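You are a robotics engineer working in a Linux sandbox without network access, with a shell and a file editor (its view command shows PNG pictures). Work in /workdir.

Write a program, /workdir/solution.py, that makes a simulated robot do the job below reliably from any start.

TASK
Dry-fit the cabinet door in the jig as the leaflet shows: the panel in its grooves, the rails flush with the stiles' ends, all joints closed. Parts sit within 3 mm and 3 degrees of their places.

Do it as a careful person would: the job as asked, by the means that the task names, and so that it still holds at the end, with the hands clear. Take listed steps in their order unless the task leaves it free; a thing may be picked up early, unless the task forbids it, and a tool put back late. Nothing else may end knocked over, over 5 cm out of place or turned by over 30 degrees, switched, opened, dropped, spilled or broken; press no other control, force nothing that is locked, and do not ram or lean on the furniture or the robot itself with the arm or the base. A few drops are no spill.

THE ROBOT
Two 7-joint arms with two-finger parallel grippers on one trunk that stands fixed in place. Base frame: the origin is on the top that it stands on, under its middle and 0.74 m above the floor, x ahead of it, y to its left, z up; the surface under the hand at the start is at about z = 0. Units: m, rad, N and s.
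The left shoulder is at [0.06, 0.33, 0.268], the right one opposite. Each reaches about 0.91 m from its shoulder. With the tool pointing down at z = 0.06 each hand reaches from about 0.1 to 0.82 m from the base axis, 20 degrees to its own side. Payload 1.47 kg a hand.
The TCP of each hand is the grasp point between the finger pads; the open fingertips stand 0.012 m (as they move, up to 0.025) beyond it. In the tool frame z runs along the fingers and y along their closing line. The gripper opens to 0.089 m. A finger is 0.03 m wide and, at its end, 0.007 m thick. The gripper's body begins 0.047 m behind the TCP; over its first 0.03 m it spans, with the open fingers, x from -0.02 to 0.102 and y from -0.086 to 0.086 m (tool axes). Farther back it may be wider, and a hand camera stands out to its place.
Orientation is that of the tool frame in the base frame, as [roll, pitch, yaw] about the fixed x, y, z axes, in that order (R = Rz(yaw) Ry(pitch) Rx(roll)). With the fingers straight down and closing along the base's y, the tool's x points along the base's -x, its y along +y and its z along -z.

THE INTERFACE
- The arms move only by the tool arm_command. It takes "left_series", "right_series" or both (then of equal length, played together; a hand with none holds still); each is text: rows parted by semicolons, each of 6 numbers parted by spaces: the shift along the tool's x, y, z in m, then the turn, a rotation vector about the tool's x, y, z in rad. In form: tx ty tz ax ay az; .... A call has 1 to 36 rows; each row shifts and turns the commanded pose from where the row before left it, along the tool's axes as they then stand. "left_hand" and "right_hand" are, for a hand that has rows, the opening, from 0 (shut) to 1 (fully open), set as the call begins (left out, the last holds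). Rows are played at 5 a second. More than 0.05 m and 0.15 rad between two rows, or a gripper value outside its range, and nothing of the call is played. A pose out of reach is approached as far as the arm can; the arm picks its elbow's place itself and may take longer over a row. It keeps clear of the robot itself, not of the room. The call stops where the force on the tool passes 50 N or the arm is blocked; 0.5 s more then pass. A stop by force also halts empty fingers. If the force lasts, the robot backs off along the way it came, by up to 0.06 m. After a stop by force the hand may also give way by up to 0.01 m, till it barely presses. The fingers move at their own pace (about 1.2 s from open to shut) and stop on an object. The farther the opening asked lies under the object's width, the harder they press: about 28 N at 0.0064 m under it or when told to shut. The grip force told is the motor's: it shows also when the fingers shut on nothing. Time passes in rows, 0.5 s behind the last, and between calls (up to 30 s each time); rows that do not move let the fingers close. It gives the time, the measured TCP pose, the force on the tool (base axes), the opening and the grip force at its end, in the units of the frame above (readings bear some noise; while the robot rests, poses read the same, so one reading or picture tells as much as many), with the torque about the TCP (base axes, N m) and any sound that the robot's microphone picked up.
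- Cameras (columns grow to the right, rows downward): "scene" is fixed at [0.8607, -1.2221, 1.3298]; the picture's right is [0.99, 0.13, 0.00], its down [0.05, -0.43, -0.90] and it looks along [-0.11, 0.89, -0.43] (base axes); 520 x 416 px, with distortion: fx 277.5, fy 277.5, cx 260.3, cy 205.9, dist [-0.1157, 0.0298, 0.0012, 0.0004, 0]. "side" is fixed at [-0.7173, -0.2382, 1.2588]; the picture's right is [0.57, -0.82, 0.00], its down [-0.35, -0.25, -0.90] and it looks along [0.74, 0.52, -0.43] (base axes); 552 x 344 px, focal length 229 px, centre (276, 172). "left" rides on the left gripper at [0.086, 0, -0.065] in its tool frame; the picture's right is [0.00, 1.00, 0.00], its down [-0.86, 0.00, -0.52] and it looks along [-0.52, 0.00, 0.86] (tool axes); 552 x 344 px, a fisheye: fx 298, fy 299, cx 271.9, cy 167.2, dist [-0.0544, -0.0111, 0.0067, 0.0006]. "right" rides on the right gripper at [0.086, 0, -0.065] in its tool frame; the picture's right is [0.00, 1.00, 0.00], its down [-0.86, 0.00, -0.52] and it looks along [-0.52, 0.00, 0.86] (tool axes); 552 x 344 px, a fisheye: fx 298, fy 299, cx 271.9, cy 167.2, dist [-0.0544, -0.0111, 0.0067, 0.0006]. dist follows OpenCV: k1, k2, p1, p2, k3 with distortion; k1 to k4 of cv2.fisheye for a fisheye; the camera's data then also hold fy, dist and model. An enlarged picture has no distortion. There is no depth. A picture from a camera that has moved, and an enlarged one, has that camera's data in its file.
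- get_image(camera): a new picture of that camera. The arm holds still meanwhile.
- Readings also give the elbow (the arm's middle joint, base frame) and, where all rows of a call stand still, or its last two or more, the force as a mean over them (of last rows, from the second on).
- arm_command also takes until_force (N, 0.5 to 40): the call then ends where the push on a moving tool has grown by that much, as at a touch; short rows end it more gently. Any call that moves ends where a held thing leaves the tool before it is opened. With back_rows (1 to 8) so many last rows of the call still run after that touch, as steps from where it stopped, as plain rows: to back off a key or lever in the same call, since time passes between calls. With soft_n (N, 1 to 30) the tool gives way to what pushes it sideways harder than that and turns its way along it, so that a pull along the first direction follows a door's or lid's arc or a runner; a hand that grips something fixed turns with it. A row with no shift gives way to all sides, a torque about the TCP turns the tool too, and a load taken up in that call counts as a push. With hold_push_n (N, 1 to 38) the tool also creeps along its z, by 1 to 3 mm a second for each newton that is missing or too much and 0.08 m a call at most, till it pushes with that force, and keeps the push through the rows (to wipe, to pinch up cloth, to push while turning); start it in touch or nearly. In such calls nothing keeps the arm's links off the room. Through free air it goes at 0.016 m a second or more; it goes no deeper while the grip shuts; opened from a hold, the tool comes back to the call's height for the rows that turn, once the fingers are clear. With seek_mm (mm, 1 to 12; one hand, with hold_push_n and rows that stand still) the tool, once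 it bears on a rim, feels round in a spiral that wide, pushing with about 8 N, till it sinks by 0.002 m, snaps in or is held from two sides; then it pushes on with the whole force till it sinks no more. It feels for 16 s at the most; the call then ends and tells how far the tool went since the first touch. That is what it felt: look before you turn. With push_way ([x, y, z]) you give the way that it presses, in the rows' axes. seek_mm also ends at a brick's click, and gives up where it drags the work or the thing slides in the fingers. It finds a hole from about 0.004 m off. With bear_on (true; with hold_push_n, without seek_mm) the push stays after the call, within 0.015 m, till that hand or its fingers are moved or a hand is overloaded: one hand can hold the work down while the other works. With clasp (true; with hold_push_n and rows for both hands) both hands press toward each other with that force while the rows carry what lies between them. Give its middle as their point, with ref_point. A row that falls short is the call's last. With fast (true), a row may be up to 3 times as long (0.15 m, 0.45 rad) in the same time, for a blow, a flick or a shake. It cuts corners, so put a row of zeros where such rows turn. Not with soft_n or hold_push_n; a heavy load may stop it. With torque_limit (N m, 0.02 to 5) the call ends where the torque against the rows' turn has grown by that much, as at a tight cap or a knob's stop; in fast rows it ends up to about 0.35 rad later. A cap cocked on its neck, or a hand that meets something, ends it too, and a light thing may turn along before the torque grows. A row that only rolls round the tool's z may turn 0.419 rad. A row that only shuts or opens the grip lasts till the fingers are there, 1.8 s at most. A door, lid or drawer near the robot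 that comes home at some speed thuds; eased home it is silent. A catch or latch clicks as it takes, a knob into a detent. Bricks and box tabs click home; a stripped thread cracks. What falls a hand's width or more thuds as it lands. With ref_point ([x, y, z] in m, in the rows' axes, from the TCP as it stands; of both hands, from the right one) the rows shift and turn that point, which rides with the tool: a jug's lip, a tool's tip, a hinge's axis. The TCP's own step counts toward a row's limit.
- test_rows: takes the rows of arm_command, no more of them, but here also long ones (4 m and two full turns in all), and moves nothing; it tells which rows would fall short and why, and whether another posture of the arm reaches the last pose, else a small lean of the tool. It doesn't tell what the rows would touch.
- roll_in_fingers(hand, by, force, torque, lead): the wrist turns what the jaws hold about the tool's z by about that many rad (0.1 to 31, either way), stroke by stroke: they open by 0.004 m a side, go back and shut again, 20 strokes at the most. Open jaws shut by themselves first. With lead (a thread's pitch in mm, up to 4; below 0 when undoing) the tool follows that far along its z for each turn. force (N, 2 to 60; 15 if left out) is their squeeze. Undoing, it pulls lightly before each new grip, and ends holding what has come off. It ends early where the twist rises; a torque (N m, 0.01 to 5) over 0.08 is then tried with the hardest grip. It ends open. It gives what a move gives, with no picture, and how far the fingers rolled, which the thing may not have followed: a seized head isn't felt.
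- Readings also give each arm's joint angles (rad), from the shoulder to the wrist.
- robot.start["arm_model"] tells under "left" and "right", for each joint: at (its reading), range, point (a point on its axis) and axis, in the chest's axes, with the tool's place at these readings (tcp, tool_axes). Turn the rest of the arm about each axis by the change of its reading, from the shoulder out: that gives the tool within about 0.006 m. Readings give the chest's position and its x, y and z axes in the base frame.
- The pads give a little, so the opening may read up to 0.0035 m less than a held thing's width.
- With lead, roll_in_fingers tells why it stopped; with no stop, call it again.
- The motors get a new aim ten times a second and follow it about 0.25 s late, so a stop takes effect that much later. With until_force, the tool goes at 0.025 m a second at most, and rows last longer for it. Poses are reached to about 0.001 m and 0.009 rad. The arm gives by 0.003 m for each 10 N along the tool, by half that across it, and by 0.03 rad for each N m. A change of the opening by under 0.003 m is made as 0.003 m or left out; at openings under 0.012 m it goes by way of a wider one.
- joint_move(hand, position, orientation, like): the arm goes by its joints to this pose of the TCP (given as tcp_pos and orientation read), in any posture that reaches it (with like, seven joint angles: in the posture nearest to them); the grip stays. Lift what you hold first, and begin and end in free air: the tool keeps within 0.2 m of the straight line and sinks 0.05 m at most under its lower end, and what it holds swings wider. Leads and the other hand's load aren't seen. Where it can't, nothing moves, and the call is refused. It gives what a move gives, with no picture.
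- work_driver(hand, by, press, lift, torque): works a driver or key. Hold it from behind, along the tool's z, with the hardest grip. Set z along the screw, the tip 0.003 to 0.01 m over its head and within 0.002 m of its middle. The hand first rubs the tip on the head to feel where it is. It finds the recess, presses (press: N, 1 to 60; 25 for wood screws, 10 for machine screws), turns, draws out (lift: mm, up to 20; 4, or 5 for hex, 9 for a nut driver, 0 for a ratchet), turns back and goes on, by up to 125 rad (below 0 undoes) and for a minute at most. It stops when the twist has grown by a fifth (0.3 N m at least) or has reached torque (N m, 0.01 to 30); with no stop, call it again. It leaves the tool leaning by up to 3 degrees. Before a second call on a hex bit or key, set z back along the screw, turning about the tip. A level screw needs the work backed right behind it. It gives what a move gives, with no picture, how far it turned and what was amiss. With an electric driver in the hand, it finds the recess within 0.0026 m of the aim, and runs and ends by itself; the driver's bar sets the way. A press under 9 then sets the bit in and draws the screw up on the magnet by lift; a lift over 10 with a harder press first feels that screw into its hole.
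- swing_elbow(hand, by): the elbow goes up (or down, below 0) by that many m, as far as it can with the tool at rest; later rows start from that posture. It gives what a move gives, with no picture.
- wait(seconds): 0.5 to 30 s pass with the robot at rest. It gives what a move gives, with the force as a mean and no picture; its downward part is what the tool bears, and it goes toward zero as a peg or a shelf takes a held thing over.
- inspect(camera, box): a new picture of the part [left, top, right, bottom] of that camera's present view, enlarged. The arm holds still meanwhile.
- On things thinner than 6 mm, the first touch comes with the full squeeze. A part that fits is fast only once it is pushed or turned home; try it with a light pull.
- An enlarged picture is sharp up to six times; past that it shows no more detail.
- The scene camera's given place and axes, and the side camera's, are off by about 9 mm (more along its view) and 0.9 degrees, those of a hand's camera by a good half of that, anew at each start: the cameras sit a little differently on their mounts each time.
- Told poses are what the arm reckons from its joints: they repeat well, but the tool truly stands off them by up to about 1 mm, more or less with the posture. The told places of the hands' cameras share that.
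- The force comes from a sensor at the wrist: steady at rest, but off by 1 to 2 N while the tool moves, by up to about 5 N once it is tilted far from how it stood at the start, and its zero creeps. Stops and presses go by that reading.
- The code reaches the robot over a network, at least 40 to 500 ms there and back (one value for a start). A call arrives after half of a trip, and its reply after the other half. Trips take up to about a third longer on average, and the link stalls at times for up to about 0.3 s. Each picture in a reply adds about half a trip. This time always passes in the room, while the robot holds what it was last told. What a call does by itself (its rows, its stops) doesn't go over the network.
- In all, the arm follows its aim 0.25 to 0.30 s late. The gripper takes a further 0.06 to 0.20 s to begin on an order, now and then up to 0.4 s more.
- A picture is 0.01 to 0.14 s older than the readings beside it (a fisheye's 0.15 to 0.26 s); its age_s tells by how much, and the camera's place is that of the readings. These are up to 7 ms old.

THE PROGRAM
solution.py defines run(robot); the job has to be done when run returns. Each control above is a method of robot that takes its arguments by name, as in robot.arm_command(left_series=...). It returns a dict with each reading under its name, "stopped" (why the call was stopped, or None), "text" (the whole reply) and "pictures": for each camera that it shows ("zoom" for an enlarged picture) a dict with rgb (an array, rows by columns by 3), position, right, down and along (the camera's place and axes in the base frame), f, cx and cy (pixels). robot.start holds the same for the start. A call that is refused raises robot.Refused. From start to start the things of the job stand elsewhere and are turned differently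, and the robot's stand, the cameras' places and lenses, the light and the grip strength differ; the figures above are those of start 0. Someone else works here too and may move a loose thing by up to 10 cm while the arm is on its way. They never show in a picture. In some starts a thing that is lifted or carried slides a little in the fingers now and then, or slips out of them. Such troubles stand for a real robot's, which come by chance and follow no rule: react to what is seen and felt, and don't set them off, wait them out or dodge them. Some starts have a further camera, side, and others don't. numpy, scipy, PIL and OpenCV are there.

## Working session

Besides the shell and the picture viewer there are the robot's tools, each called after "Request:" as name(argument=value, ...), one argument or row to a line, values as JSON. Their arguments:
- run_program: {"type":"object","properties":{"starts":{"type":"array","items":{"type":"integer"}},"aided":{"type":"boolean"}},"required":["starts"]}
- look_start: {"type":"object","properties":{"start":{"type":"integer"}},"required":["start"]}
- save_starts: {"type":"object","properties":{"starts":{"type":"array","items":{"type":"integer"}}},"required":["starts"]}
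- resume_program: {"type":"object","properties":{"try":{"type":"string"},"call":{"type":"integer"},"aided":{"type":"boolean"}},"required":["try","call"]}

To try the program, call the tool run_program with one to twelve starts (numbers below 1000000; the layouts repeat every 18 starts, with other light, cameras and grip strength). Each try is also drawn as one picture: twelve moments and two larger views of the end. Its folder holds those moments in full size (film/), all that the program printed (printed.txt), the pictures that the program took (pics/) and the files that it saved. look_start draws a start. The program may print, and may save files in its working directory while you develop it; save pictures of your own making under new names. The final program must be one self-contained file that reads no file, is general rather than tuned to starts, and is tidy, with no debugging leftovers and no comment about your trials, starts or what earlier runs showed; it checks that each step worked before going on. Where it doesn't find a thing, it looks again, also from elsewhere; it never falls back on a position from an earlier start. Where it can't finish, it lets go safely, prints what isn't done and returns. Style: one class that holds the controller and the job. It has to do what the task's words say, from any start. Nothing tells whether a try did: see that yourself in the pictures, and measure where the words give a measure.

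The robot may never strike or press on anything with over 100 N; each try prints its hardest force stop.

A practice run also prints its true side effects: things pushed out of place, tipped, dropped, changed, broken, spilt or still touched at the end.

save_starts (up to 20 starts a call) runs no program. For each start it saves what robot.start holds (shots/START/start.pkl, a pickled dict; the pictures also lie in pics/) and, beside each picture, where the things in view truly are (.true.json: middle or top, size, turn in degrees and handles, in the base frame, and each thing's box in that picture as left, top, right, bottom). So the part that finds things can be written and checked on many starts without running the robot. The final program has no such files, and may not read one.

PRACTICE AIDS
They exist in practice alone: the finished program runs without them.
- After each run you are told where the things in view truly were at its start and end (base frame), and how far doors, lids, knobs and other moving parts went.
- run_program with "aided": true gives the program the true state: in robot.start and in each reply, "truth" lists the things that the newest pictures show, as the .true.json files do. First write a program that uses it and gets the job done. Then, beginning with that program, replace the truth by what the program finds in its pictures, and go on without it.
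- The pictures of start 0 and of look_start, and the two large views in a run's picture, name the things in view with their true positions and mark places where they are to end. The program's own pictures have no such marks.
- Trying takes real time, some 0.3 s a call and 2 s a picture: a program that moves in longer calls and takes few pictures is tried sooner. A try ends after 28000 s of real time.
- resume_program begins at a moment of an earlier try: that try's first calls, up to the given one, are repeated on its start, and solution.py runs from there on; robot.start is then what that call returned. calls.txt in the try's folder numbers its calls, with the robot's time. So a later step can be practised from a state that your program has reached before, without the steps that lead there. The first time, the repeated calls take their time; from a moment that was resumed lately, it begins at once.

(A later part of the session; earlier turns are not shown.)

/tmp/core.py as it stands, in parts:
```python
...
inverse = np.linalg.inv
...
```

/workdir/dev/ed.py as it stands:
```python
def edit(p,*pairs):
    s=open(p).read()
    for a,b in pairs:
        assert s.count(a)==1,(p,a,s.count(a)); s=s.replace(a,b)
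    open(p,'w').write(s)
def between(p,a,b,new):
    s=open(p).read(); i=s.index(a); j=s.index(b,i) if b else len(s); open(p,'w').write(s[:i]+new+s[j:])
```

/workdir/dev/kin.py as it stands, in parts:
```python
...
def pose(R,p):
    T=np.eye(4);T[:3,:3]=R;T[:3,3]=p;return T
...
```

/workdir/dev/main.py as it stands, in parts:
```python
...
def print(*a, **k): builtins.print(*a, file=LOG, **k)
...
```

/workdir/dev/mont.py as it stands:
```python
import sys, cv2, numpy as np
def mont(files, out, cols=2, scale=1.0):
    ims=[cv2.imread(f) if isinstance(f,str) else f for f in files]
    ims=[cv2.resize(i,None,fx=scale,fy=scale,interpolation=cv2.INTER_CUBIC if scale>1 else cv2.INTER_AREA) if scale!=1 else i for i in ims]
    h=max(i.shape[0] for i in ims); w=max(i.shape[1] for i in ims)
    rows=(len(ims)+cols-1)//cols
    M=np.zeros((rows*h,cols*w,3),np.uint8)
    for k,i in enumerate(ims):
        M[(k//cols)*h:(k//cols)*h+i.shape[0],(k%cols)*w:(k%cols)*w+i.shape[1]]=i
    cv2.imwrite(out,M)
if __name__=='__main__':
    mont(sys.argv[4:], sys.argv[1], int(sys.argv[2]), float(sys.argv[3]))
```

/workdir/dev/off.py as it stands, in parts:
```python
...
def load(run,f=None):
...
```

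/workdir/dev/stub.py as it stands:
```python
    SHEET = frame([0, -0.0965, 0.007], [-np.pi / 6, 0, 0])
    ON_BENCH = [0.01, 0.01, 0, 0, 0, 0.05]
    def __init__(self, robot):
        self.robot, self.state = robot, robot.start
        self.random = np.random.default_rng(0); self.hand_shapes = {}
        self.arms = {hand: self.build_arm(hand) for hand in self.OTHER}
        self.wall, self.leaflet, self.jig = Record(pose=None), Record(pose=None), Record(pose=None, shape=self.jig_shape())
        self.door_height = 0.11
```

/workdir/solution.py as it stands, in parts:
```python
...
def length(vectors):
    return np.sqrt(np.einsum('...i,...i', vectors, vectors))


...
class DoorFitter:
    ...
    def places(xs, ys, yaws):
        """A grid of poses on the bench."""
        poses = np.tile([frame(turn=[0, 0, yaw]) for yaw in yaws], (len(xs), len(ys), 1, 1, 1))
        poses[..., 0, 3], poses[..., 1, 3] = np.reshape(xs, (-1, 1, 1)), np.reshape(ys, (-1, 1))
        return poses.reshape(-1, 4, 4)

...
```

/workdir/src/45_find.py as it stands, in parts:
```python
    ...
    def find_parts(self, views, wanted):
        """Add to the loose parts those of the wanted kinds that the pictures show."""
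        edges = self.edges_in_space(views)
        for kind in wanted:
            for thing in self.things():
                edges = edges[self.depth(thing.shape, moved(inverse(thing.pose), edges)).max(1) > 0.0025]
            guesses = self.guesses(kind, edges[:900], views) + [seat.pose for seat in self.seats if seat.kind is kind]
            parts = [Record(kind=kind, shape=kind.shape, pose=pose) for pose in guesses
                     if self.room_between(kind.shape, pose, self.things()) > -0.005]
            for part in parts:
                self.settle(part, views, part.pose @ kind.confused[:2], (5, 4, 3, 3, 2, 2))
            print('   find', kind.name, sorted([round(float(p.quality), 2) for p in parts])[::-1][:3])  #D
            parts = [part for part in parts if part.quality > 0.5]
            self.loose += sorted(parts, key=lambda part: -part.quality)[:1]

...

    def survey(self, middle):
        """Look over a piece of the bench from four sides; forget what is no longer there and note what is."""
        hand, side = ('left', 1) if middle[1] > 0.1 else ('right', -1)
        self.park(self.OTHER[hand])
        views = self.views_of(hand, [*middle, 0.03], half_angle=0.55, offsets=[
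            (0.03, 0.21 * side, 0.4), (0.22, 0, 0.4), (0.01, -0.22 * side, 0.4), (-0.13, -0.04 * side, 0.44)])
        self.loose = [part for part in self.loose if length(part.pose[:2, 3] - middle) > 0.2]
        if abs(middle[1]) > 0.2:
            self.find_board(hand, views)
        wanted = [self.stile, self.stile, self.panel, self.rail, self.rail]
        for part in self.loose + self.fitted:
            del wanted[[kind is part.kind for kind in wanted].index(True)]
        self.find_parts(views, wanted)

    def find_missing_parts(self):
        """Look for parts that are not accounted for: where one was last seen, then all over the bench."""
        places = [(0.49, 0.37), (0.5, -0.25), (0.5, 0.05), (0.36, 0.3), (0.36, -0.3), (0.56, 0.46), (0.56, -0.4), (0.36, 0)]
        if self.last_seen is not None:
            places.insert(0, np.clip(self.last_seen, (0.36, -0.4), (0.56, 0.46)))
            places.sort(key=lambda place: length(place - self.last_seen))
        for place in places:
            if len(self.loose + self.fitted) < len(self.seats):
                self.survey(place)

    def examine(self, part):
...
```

```bash
cd /workdir && cat > /tmp/b.py <<'EOF'
from off import *
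for r in sorted(glob.glob('/workdir/runs/03[23]_start*')):
    P=pickle.load(open(r+'/pics.pkl','rb'))
    S=[c['snap'] for c in P if len(c['snap']['loose'])==5]
    if not S: continue
    S=S[0]; W=inverse(S['wall'])
    print(r[-9:], 'wall',S['wall'][:2,3].round(2),'jig',(W@S['jig'])[:2,3].round(2),[None if b is None else (W@b)[:2,3].round(2).tolist() for b in S['boards'].values()], [(p['kind'][0],*(W@p['pose'])[:2,3].round(2).tolist()) for p in S['loose']])
EOF
timeout 500 dev/py /tmp/b.py
```

```text
32_start0 wall [-0.    0.52] jig [ 0.47 -0.5 ] [[0.52, -0.77], [0.47, -0.13]] [('p', 0.43, -0.13), ('r', 0.59, -0.07), ('r', 0.36, -0.18), ('s', 0.52, -0.8), ('s', 0.54, -0.77)]
32_start1 wall [-0.    0.62] jig [ 0.53 -0.49] [[0.5, -0.79], [0.49, -0.13]] [('p', 0.44, -0.13), ('r', 0.38, -0.17), ('r', 0.47, -0.05), ('s', 0.51, -0.68), ('s', 0.5, -0.82)]
2_start12 wall [-0.    0.52] jig [ 0.53 -0.54] [[0.53, -0.8], [0.47, -0.12]] [('p', 0.43, -0.11), ('r', 0.57, -0.3), ('r', 0.6, 0.01), ('s', 0.53, -0.84), ('s', 0.53, -0.77)]
2_start14 wall [-0.    0.52] jig [ 0.46 -0.49] [[0.53, -0.76], [0.49, -0.16]] [('p', 0.45, -0.16), ('r', 0.38, -0.11), ('r', 0.48, -0.28), ('s', 0.53, -0.8), ('s', 0.52, -0.9)]
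2_start17 wall [-0.    0.52] jig [ 0.48 -0.52] [[0.48, -0.81], [0.49, -0.24]] [('p', 0.45, -0.22), ('r', 0.63, -0.18), ('r', 0.51, -0.02), ('s', 0.48, -0.84), ('s', 0.44, -0.72)]
32_start2 wall [-0.01  0.52] jig [ 0.5 -0.5] [[0.48, -0.81], [0.47, -0.1]] [('p', 0.42, -0.11), ('r', 0.35, -0.11), ('r', 0.45, -0.12), ('s', 0.46, -0.84), ('s', 0.52, -0.72)]
32_start3 wall [0.   0.52] jig [ 0.53 -0.51] [[0.51, -0.81], [0.48, -0.1]] [('p', 0.43, -0.09), ('r', 0.63, -0.3), ('r', 0.36, -0.11), ('s', 0.5, -0.84), ('s', 0.52, -0.78)]
32_start4 wall [0.   0.52] jig [ 0.5  -0.48] [[0.52, -0.82], [0.48, -0.13]] [('p', 0.44, -0.13), ('r', 0.37, -0.15), ('r', 0.46, -0.26), ('s', 0.52, -0.85), ('s', 0.45, -0.69)]
32_start5 wall [0.   0.52] jig [ 0.45 -0.5 ] [[0.5, -0.83], [0.46, -0.16]] [('p', 0.42, -0.18), ('r', 0.59, -0.18), ('r', 0.61, -0.07), ('s', 0.51, -0.86), ('s', 0.44, -0.72)]
32_start6 wall [0.   0.52] jig [ 0.45 -0.49] [[0.5, -0.83], [0.47, -0.18]] [('p', 0.42, -0.17), ('r', 0.36, -0.18), ('r', 0.61, -0.25), ('s', 0.51, -0.86), ('s', 0.51, -0.67)]
32_start7 wall [0.   0.52] jig [ 0.48 -0.58] [[0.55, -0.77], [0.5, -0.13]] [('p', 0.46, -0.13), ('r', 0.49, -0.1), ('r', 0.61, -0.28), ('s', 0.55, -0.81), ('s', 0.49, -0.91)]
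_start100 wall [0.   0.52] jig [ 0.55 -0.49] [[0.5, -0.82], [0.48, -0.17]] [('p', 0.44, -0.17), ('r', 0.36, -0.24), ('r', 0.49, -0.06), ('s', 0.51, -0.85), ('s', 0.48, -0.78)]
_start101 wall [-0.    0.52] jig [ 0.55 -0.45] [[0.52, -0.82], [0.49, -0.15]] [('p', 0.45, -0.15), ('r', 0.6, -0.32), ('r', 0.5, -0.05), ('s', 0.52, -0.85), ('s', 0.52, -0.78)]
_start102 wall [-0.    0.52] jig [ 0.53 -0.54] [[0.53, -0.8], [0.47, -0.11]] [('p', 0.43, -0.11), ('r', 0.57, -0.3), ('r', 0.6, 0.01), ('s', 0.53, -0.84), ('s', 0.53, -0.77)]
_start103 wall [-0.    0.52] jig [ 0.52 -0.58] [[0.48, -0.81], [0.48, -0.14]] [('p', 0.44, -0.14), ('r', 0.36, -0.15), ('r', 0.54, -0.03), ('s', 0.48, -0.84), ('s', 0.48, -0.77)]
_start104 wall [-0.01  0.51] jig [ 0.46 -0.49] [[0.53, -0.76], [0.49, -0.16]] [('p', 0.45, -0.16), ('r', 0.48, -0.28), ('r', 0.38, -0.11), ('s', 0.52, -0.8), ('s', 0.52, -0.89)]
_start105 wall [0.   0.52] jig [ 0.53 -0.47] [[0.49, -0.86], [0.46, -0.14]] [('p', 0.42, -0.13), ('r', 0.63, -0.12), ('r', 0.47, -0.09), ('s', 0.49, -0.82), ('s', 0.49, -0.89)]
_start106 wall [-0.    0.52] jig [ 0.46 -0.46] [[0.5, -0.8], [0.49, -0.15]] [('p', 0.44, -0.15), ('r', 0.36, -0.12), ('r', 0.59, -0.22), ('s', 0.49, -0.83), ('s', 0.44, -0.65)]
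_start107 wall [-0.    0.52] jig [ 0.48 -0.53] [[0.48, -0.81], [0.49, -0.24]] [('p', 0.45, -0.22), ('r', 0.63, -0.18), ('r', 0.52, -0.03), ('s', 0.48, -0.84), ('s', 0.44, -0.72)]
_start108 wall [-0.    0.52] jig [ 0.47 -0.5 ] [[0.52, -0.77], [0.48, -0.14]] [('p', 0.43, -0.13), ('r', 0.59, -0.08), ('r', 0.36, -0.19), ('s', 0.52, -0.8), ('s', 0.54, -0.77)]
_start110 wall [-0.    0.52] jig [ 0.5 -0.5] [[0.48, -0.81], [0.46, -0.1]] [('p', 0.42, -0.12), ('r', 0.35, -0.11), ('r', 0.45, -0.13), ('s', 0.46, -0.84), ('s', 0.53, -0.71)]
_start111 wall [-0.    0.52] jig [ 0.53 -0.51] [[0.51, -0.81], [0.48, -0.1]] [('p', 0.44, -0.08), ('r', 0.63, -0.3), ('r', 0.37, -0.11), ('s', 0.5, -0.84), ('s', 0.52, -0.77)]
```

```bash
cd /workdir && cat > /tmp/e3.py <<'EOF'
from ed import edit
edit('src/45_find.py',
('''    def survey(self, middle):
        """Look over a piece of the bench from four sides; forget what is no longer there and note what is."""
''','''    def survey(self, middle, with_board):
        """Look over a piece of the bench from four sides; forget what is no longer there and note what is."""
'''),
('''        if abs(middle[1]) > 0.2:
''','''        if with_board:
'''),
('''        if self.last_seen is not None:
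            places.insert(0, np.clip(self.last_seen, (0.36, -0.4), (0.56, 0.46)))
            places.sort(key=lambda place: length(place - self.last_seen))
        for place in places:
            if len(self.loose + self.fitted) < len(self.seats):
                self.survey(place)
''','''        bench = self.wall.pose[:2, 3] - [0, 0.52]
        if self.last_seen is not None:
            places.insert(0, np.clip(self.last_seen - bench, (0.36, -0.4), (0.56, 0.46)))
            places.sort(key=lambda place: length(bench + place - self.last_seen))
        for place in places:
            if len(self.loose + self.fitted) < len(self.seats):
                self.survey(bench + place, with_board=abs(place[1]) > 0.2)
'''),
('if part.quality > 0.5]','if part.quality > 0.54]'))
EOF
dev/py /tmp/e3.py && cp -r src backup/src_034 && dev/final && cat > /tmp/lint.py <<'EOF'
import ast,builtins,sys,symtable
src=open('/workdir/solution.py').read(); t=ast.parse(src)
top=symtable.symtable(src,'s','exec'); G={s.get_name() for s in top.get_symbols() if s.is_assigned() or s.is_imported() or s.is_namespace()}|set(dir(builtins))
def walk(tb):
    for s in tb.get_symbols():
        if s.is_global() and s.get_name() not in G: print('undefined',tb.get_name(),s.get_name())
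    for c in tb.get_children(): walk(c)
walk(top)
for f in ast.walk(t):
    if isinstance(f,ast.FunctionDef):
        st={n.id for n in ast.walk(f) if isinstance(n,ast.Name) and isinstance(n.ctx,ast.Store)}|{a.arg for a in f.args.args}
        ld={n.id for n in ast.walk(f) if isinstance(n,ast.Name) and isinstance(n.ctx,ast.Load)}
        if st-ld-{'_','self'}: print('unused',f.name,st-ld-{'_','self'})
        if src.count(f.name)<2: print('never called',f.name)
at={n.attr for n in ast.walk(t) if isinstance(n,ast.Attribute) and isinstance(n.value,ast.Name) and n.value.id=='self' and isinstance(n.ctx,ast.Load)}
df={n.attr for n in ast.walk(t) if isinstance(n,ast.Attribute) and isinstance(n.ctx,ast.Store)}|{n.name for n in ast.walk(t) if isinstance(n,ast.FunctionDef)}|{n.id for n in ast.walk(t) if isinstance(n,ast.Name) and n.id.isupper()}
print('undefined attrs',at-df)
EOF
python3 /tmp/lint.py; grep -n "print(" solution.py
```

```text
never called __init__
undefined attrs set()
1691:                print(f'Setback: {trouble}.')
1741:                print(f'Setback: {trouble}.')
1752:            print(f'Giving up: {trouble}.')
1756:            print(f'The hands are not clear: {trouble}.')
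1758:        print(f'Not fitted: {", ".join(missing)}.' if missing else 'The door is dry-fitted.')
```

Request:
run_program(
  starts=[112,113,114,115,116,117,118,119,120,121,122,127],
  aided=false,
)

```text
start 112: the program ran to its end; ended at 1538 s after 695 calls; force stops 0; side effects: none; picture: runs/034_start112/film.png
truly, at the start (base frame, m): door jig middle [0.503, 0.039, 0.055], turned -91.0 degrees; grooved stile middle [0.452, -0.171, 0.029], turned 6.0 degrees; tenoned rail middle [0.367, 0.371, 0.047], turned -97.0 degrees; tenoned rail middle [0.463, 0.261, 0.014], turned 101.0 degrees; thin door panel middle [0.444, 0.387, 0.056], turned 92.0 degrees; grooved stile middle [0.516, -0.335, 0.038], turned -179.0 degrees; leaflet middle [0.206, 0.033, 0.133], turned 92.0 degrees; rail board middle [0.489, 0.389, 0.012], turned 92.0 degrees
truly, at the end (base frame, m): door jig middle [0.503, 0.039, 0.055], turned -91.0 degrees; grooved stile middle [0.503, 0.04, 0.049], turned 89.0 degrees; tenoned rail middle [0.505, 0.131, 0.115], turned -91.0 degrees; tenoned rail middle [0.502, -0.053, 0.115], turned 89.0 degrees; thin door panel middle [0.504, 0.037, 0.114], turned 89.0 degrees; grooved stile middle [0.504, 0.039, 0.182], turned -91.0 degrees; rail board middle [0.489, 0.389, 0.012], turned 92.0 degrees; stile board middle [0.516, -0.3, 0.011], turned 91.0 degrees
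The door is dry-fitted.

start 113: the program ran to its end; ended at 1477 s after 626 calls; force stops 0; side effects: none; picture: runs/034_start113/film.png
truly, at the start (base frame, m): door jig middle [0.45, 0.02, 0.055], turned 25.0 degrees; grooved stile middle [0.435, -0.205, 0.01], turned 14.0 degrees; tenoned rail middle [0.611, 0.449, 0.047], turned 74.0 degrees; tenoned rail middle [0.586, 0.337, 0.047], turned 83.0 degrees; thin door panel middle [0.421, 0.341, 0.056], turned 114.0 degrees; grooved stile middle [0.511, -0.339, 0.038], turned -161.0 degrees; leaflet middle [0.174, 0.041, 0.133], turned 89.0 degrees; rail board middle [0.462, 0.359, 0.012], turned 114.0 degrees; stile board middle [0.5, -0.306, 0.011], turned 109.0 degrees
truly, at the end (base frame, m): door jig middle [0.45, 0.02, 0.055], turned 25.0 degrees; grooved stile middle [0.451, 0.02, 0.049], turned 25.0 degrees; tenoned rail middle [0.368, -0.019, 0.115], turned 25.0 degrees; tenoned rail middle [0.534, 0.059, 0.115], turned -155.0 degrees; thin door panel middle [0.451, 0.02, 0.114], turned 25.0 degrees; grooved stile middle [0.451, 0.02, 0.182], turned -155.0 degrees; rail board middle [0.461, 0.359, 0.012], turned 113.0 degrees; stile board middle [0.5, -0.307, 0.011], turned 109.0 degrees
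The door is dry-fitted.

start 114: the program ran to its end; ended at 1533 s after 704 calls; force stops 0; side effects: none; picture: runs/034_start114/film.png
truly, at the start (base frame, m): door jig middle [0.446, 0.035, 0.055], turned 142.0 degrees; grooved stile middle [0.511, -0.151, 0.029], turned 175.0 degrees; tenoned rail middle [0.359, 0.338, 0.047], turned 43.0 degrees; tenoned rail middle [0.613, 0.275, 0.047], turned 58.0 degrees; thin door panel middle [0.42, 0.349, 0.056], turned 82.0 degrees; grooved stile middle [0.505, -0.344, 0.038], turned -171.0 degrees; leaflet middle [0.165, 0.003, 0.133], turned 87.0 degrees
truly, at the end (base frame, m): door jig middle [0.446, 0.035, 0.055], turned 142.0 degrees; grooved stile middle [0.445, 0.035, 0.182], turned 142.0 degrees; tenoned rail middle [0.373, 0.091, 0.115], turned -38.0 degrees; tenoned rail middle [0.519, -0.022, 0.115], turned 143.0 degrees; thin door panel middle [0.446, 0.034, 0.114], turned -38.0 degrees; grooved stile middle [0.445, 0.035, 0.049], turned 142.0 degrees; stile board middle [0.499, -0.31, 0.011], turned 99.0 degrees; rail board middle [0.45, 0.345, 0.012], turned 83.0 degrees
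truly, parts that move: work light head turns from 0 (shut) to 60 (open) degrees: 0 at the start, 0 to 0 on the way, 0 at the end
The door is dry-fitted.

start 115: the program ran to its end; ended at 1439 s after 649 calls; force stops 0; side effects: none; picture: runs/034_start115/film.png
truly, at the start (base frame, m): door jig middle [0.477, -0.062, 0.055], turned 173.0 degrees; grooved stile middle [0.485, -0.388, 0.029], turned 167.0 degrees; tenoned rail middle [0.604, 0.239, 0.047], turned -56.0 degrees; tenoned rail middle [0.491, 0.42, 0.042], turned -86.0 degrees; thin door panel middle [0.456, 0.387, 0.056], turned 94.0 degrees; grooved stile middle [0.547, -0.285, 0.038], turned -177.0 degrees; leaflet middle [0.169, 0.016, 0.133], turned 88.0 degrees; stile board middle [0.545, -0.25, 0.011], turned 93.0 degrees; rail board middle [0.505, 0.39, 0.012], turned 94.0 degrees
truly, at the end (base frame, m): door jig middle [0.477, -0.062, 0.055], turned 173.0 degrees; grooved stile middle [0.477, -0.062, 0.049], turned 173.0 degrees; tenoned rail middle [0.386, -0.05, 0.115], turned -7.0 degrees; tenoned rail middle [0.568, -0.074, 0.115], turned 173.0 degrees; thin door panel middle [0.478, -0.062, 0.114], turned -7.0 degrees; grooved stile middle [0.476, -0.062, 0.182], turned 173.0 degrees; rail board middle [0.505, 0.39, 0.012], turned 94.0 degrees; stile board middle [0.545, -0.25, 0.011], turned 93.0 degrees
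The door is dry-fitted.

start 116: the program ran to its end; ended at 1440 s after 576 calls; force stops 0; side effects: none; picture: runs/034_start116/film.png
truly, at the start (base frame, m): door jig middle [0.499, 0.01, 0.055], turned 126.0 degrees; grooved stile middle [0.542, -0.356, 0.029], turned 179.0 degrees; tenoned rail middle [0.628, 0.252, 0.047], turned 96.0 degrees; tenoned rail middle [0.406, 0.293, 0.047], turned 24.0 degrees; thin door panel middle [0.431, 0.387, 0.056], turned 112.0 degrees; grooved stile middle [0.47, -0.284, 0.038], turned -177.0 degrees; leaflet middle [0.208, 0.033, 0.133], turned 89.0 degrees; stile board middle [0.468, -0.249, 0.011], turned 93.0 degrees; rail board middle [0.473, 0.404, 0.012], turned 112.0 degrees
truly, at the end (base frame, m): door jig middle [0.499, 0.01, 0.055], turned 126.0 degrees; grooved stile middle [0.499, 0.01, 0.049], turned -54.0 degrees; tenoned rail middle [0.553, -0.064, 0.115], turned 126.0 degrees; tenoned rail middle [0.445, 0.084, 0.115], turned -54.0 degrees; thin door panel middle [0.499, 0.01, 0.114], turned 126.0 degrees; grooved stile middle [0.499, 0.01, 0.182], turned 126.0 degrees; rail board middle [0.473, 0.404, 0.012], turned 112.0 degrees; stile board middle [0.468, -0.249, 0.011], turned 93.0 degrees
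The door is dry-fitted.

start 117: the program ran to its end; ended at 1324 s after 636 calls; force stops 0; side effects: none; picture: runs/034_start117/film.png
truly, at the start (base frame, m): door jig middle [0.478, 0.121, 0.055], turned 172.0 degrees; grooved stile middle [0.551, -0.152, 0.035], turned 46.0 degrees; tenoned rail middle [0.531, 0.495, 0.047], turned -42.0 degrees; tenoned rail middle [0.357, 0.276, 0.015], turned 1.0 degrees; thin door panel middle [0.418, 0.355, 0.056], turned 90.0 degrees; grooved stile middle [0.524, -0.296, 0.038], turned 175.0 degrees; leaflet middle [0.197, 0.014, 0.133], turned 92.0 degrees; rail board middle [0.463, 0.355, 0.012], turned 90.0 degrees
truly, at the end (base frame, m): door jig middle [0.478, 0.121, 0.055], turned 172.0 degrees; grooved stile middle [0.478, 0.121, 0.049], turned -8.0 degrees; tenoned rail middle [0.388, 0.134, 0.115], turned -8.0 degrees; tenoned rail middle [0.57, 0.108, 0.115], turned 172.0 degrees; thin door panel middle [0.478, 0.121, 0.114], turned -8.0 degrees; grooved stile middle [0.478, 0.121, 0.182], turned 172.0 degrees; rail board middle [0.463, 0.355, 0.012], turned 90.0 degrees; stile board middle [0.527, -0.262, 0.011], turned 85.0 degrees
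The door is dry-fitted.

start 118: the program ran to its end; ended at 1329 s after 651 calls; force stops 0; side effects: none; picture: runs/034_start118/film.png
truly, at the start (base frame, m): door jig middle [0.551, 0.03, 0.055], turned -65.0 degrees; grooved stile middle [0.482, -0.264, 0.038], turned -160.0 degrees; tenoned rail middle [0.363, 0.28, 0.047], turned -108.0 degrees; tenoned rail middle [0.495, 0.459, 0.047], turned -151.0 degrees; thin door panel middle [0.443, 0.351, 0.056], turned 86.0 degrees; grooved stile middle [0.506, -0.329, 0.038], turned -160.0 degrees; leaflet middle [0.206, -0.017, 0.133], turned 86.0 degrees; rail board middle [0.487, 0.348, 0.012], turned 86.0 degrees; stile board middle [0.494, -0.296, 0.011], turned 110.0 degrees
truly, at the end (base frame, m): door jig middle [0.551, 0.03, 0.055], turned -65.0 degrees; grooved stile middle [0.551, 0.03, 0.049], turned -64.0 degrees; tenoned rail middle [0.511, 0.113, 0.115], turned -64.0 degrees; tenoned rail middle [0.591, -0.053, 0.115], turned 116.0 degrees; thin door panel middle [0.552, 0.029, 0.114], turned -64.0 degrees; grooved stile middle [0.551, 0.031, 0.182], turned -64.0 degrees; rail board middle [0.487, 0.348, 0.012], turned 86.0 degrees; stile board middle [0.493, -0.295, 0.011], turned 110.0 degrees
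The door is dry-fitted.

start 119: the program ran to its end; ended at 1573 s after 694 calls; force stops 0; side effects: none; picture: runs/034_start119/film.png
truly, at the start (base frame, m): 
truly, at the end (base frame, m): door jig middle [0.548, 0.066, 0.055], turned -64.0 degrees; grooved stile middle [0.548, 0.066, 0.049], turned -63.0 degrees; tenoned rail middle [0.589, -0.016, 0.115], turned 116.0 degrees; tenoned rail middle [0.507, 0.148, 0.115], turned -64.0 degrees; thin door panel middle [0.549, 0.065, 0.114], turned -63.0 degrees; grooved stile middle [0.548, 0.066, 0.182], turned -64.0 degrees; rail board middle [0.494, 0.367, 0.012], turned 87.0 degrees; stile board middle [0.517, -0.294, 0.011], turned 94.0 degrees
The door is dry-fitted.

start 120: the program ran to its end; ended at 1197 s after 559 calls; force stops 0; side effects: none; picture: runs/034_start120/film.png
truly, at the start (base frame, m): door jig middle [0.526, -0.018, 0.055], turned 176.0 degrees; grooved stile middle [0.524, -0.247, 0.038], turned -180.0 degrees; tenoned rail middle [0.567, 0.222, 0.047], turned 179.0 degrees; tenoned rail middle [0.599, 0.528, 0.01], turned -45.0 degrees; thin door panel middle [0.424, 0.409, 0.056], turned 85.0 degrees; grooved stile middle [0.524, -0.317, 0.038], turned -180.0 degrees; leaflet middle [0.196, -0.036, 0.133], turned 81.0 degrees; rail board middle [0.469, 0.405, 0.012], turned 85.0 degrees; stile board middle [0.524, -0.282, 0.011], turned 90.0 degrees
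truly, at the end (base frame, m): door jig middle [0.526, -0.018, 0.055], turned 176.0 degrees; grooved stile middle [0.527, -0.018, 0.049], turned 176.0 degrees; tenoned rail middle [0.434, -0.011, 0.115], turned -4.0 degrees; tenoned rail middle [0.618, -0.024, 0.115], turned 176.0 degrees; thin door panel middle [0.526, -0.018, 0.114], turned -4.0 degrees; grooved stile middle [0.527, -0.018, 0.182], turned 176.0 degrees; rail board middle [0.469, 0.405, 0.012], turned 85.0 degrees; stile board middle [0.524, -0.282, 0.011], turned 90.0 degrees
The door is dry-fitted.

start 121: the program ran to its end; ended at 1818 s after 829 calls; force stops 0; side effects: none; picture: runs/034_start121/film.png
truly, at the start (base frame, m): 
truly, at the end (base frame, m): door jig middle [0.515, -0.064, 0.055], turned -2.0 degrees; grooved stile middle [0.515, -0.064, 0.049], turned 178.0 degrees; tenoned rail middle [0.607, -0.068, 0.115], turned 178.0 degrees; tenoned rail middle [0.424, -0.061, 0.115], turned -2.0 degrees; thin door panel middle [0.516, -0.065, 0.114], turned -2.0 degrees; grooved stile middle [0.515, -0.064, 0.182], turned 178.0 degrees; rail board middle [0.484, 0.379, 0.012], turned 86.0 degrees; stile board middle [0.478, -0.289, 0.011], turned 96.0 degrees
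Setback: the rail slipped out of the left hand.
The door is dry-fitted.

start 122: the program ran to its end; ended at 1535 s after 788 calls; force stops 0; side effects: none; picture: runs/034_start122/film.png
truly, at the start (base frame, m): door jig middle [0.455, 0.03, 0.055], turned 117.0 degrees; grooved stile middle [0.518, -0.376, 0.033], turned 19.0 degrees; tenoned rail middle [0.373, 0.409, 0.047], turned -56.0 degrees; tenoned rail middle [0.475, 0.237, 0.015], turned 140.0 degrees; thin door panel middle [0.445, 0.36, 0.056], turned 90.0 degrees; grooved stile middle [0.523, -0.279, 0.038], turned 173.0 degrees; leaflet middle [0.186, -0.047, 0.133], turned 86.0 degrees; rail board middle [0.49, 0.36, 0.012], turned 90.0 degrees; stile board middle [0.528, -0.244, 0.011], turned 83.0 degrees
truly, at the end (base frame, m): door jig middle [0.455, 0.03, 0.055], turned 117.0 degrees; grooved stile middle [0.455, 0.03, 0.049], turned 117.0 degrees; tenoned rail middle [0.413, 0.112, 0.115], turned -63.0 degrees; tenoned rail middle [0.497, -0.052, 0.115], turned 117.0 degrees; thin door panel middle [0.456, 0.028, 0.114], turned -63.0 degrees; grooved stile middle [0.455, 0.03, 0.182], turned -63.0 degrees; rail board middle [0.49, 0.36, 0.012], turned 90.0 degrees; stile board middle [0.528, -0.244, 0.011], turned 83.0 degrees
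The door is dry-fitted.

start 127: the program ran to its end; ended at 1645 s after 770 calls; force stops 0; side effects: none; picture: runs/034_start127/film.png
truly, at the start (base frame, m): door jig middle [0.529, 0.128, 0.055], turned -2.0 degrees; grooved stile middle [0.508, -0.056, 0.029], turned 4.0 degrees; tenoned rail middle [0.379, 0.455, 0.047], turned -105.0 degrees; tenoned rail middle [0.472, 0.571, 0.051], turned 94.0 degrees; thin door panel middle [0.443, 0.493, 0.056], turned 89.0 degrees; grooved stile middle [0.498, -0.202, 0.038], turned -179.0 degrees; stile board middle [0.498, -0.167, 0.011], turned 91.0 degrees; leaflet middle [0.19, 0.045, 0.133], turned 98.0 degrees
truly, at the end (base frame, m): door jig middle [0.529, 0.128, 0.055], turned -2.0 degrees; grooved stile middle [0.529, 0.128, 0.049], turned -2.0 degrees; tenoned rail middle [0.438, 0.131, 0.115], turned -2.0 degrees; tenoned rail middle [0.62, 0.125, 0.115], turned 178.0 degrees; thin door panel middle [0.53, 0.128, 0.114], turned -2.0 degrees; grooved stile middle [0.529, 0.128, 0.182], turned 178.0 degrees; rail board middle [0.492, 0.492, 0.012], turned 89.0 degrees; stile board middle [0.498, -0.167, 0.011], turned 91.0 degrees
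Setback: the stile is no longer where it was.
Setback: the stile is no longer where it was.
The door is dry-fitted.
```

```bash
cd /workdir && cp solution.py backup/solution_034.py && cmp solution.py runs/034_start127/solution.py && python3 - <<'EOF'
import numpy as np
E={112:([.503,.039],-91,[.503,.04],[.505,.131],[.502,-.053],[.504,.037],[.504,.039]),
113:([.45,.02],25,[.451,.02],[.368,-.019],[.534,.059],[.451,.02],[.451,.02]),
114:([.446,.035],142,[.445,.035],[.373,.091],[.519,-.022],[.446,.034],[.445,.035]),
115:([.477,-.062],173,[.477,-.062],[.386,-.05],[.568,-.074],[.478,-.062],[.476,-.062]),
116:([.499,.01],126,[.499,.01],[.553,-.064],[.445,.084],[.499,.01],[.499,.01]),
117:([.478,.121],172,[.478,.121],[.388,.134],[.57,.108],[.478,.121],[.478,.121]),
118:([.551,.03],-64.5,[.551,.03],[.511,.113],[.591,-.053],[.552,.029],[.551,.031]),
119:([.548,.066],-63.5,[.548,.066],[.589,-.016],[.507,.148],[.549,.065],[.548,.066]),
120:([.526,-.018],176,[.527,-.018],[.434,-.011],[.618,-.024],[.526,-.018],[.527,-.018]),
121:([.515,-.064],-2,[.515,-.064],[.607,-.068],[.424,-.061],[.516,-.065],[.515,-.064]),
122:([.455,.03],117,[.455,.03],[.413,.112],[.497,-.052],[.456,.028],[.455,.03]),
127:([.529,.128],-2,[.529,.128],[.438,.131],[.62,.125],[.53,.128],[.529,.128])}
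for k,(j,a,*P) in E.items():
    a=np.radians(a); L=(np.array(P)-j)@np.array([[np.cos(a),-np.sin(a)],[np.sin(a),np.cos(a)]])*1000
    L[1:3,0]-=91.5*np.sign(L[1:3,0]); print(k,'mm off (bottom, rail, rail, panel, top):',np.hypot(*L.T).round(1))
EOF
grep -il "leant\|thud" runs/034_start*/calls.txt runs/034_start*/printed.txt; head -3 runs/034_start127/calls.txt | cut -c1-200
```

```text
112 mm off (bottom, rail, rail, panel, top): [1.  0.7 0.8 2.2 1. ]
113 mm off (bottom, rail, rail, panel, top): [1.  1.  1.1 1.  1. ]
114 mm off (bottom, rail, rail, panel, top): [1.  1.  1.1 1.  1. ]
115 mm off (bottom, rail, rail, panel, top): [0.  0.9 0.9 1.  1. ]
116 mm off (bottom, rail, rail, panel, top): [0.  0.2 0.2 0.  0. ]
117 mm off (bottom, rail, rail, panel, top): [0.  0.7 1.4 0.  0. ]
118 mm off (bottom, rail, rail, panel, top): [0.  0.7 0.7 1.4 1. ]
119 mm off (bottom, rail, rail, panel, top): [0.  0.2 0.2 1.4 0. ]
120 mm off (bottom, rail, rail, panel, top): [1.  1.  0.8 0.  1. ]
121 mm off (bottom, rail, rail, panel, top): [0.  1.  0.5 1.4 0. ]
122 mm off (bottom, rail, rail, panel, top): [0.  0.7 0.7 2.2 0. ]
127 mm off (bottom, rail, rail, panel, top): [0.  0.5 0.5 1.  0. ]
1 4.3 s arm_command
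2 5.3 s swing_elbow
3 8.0 s arm_command
```

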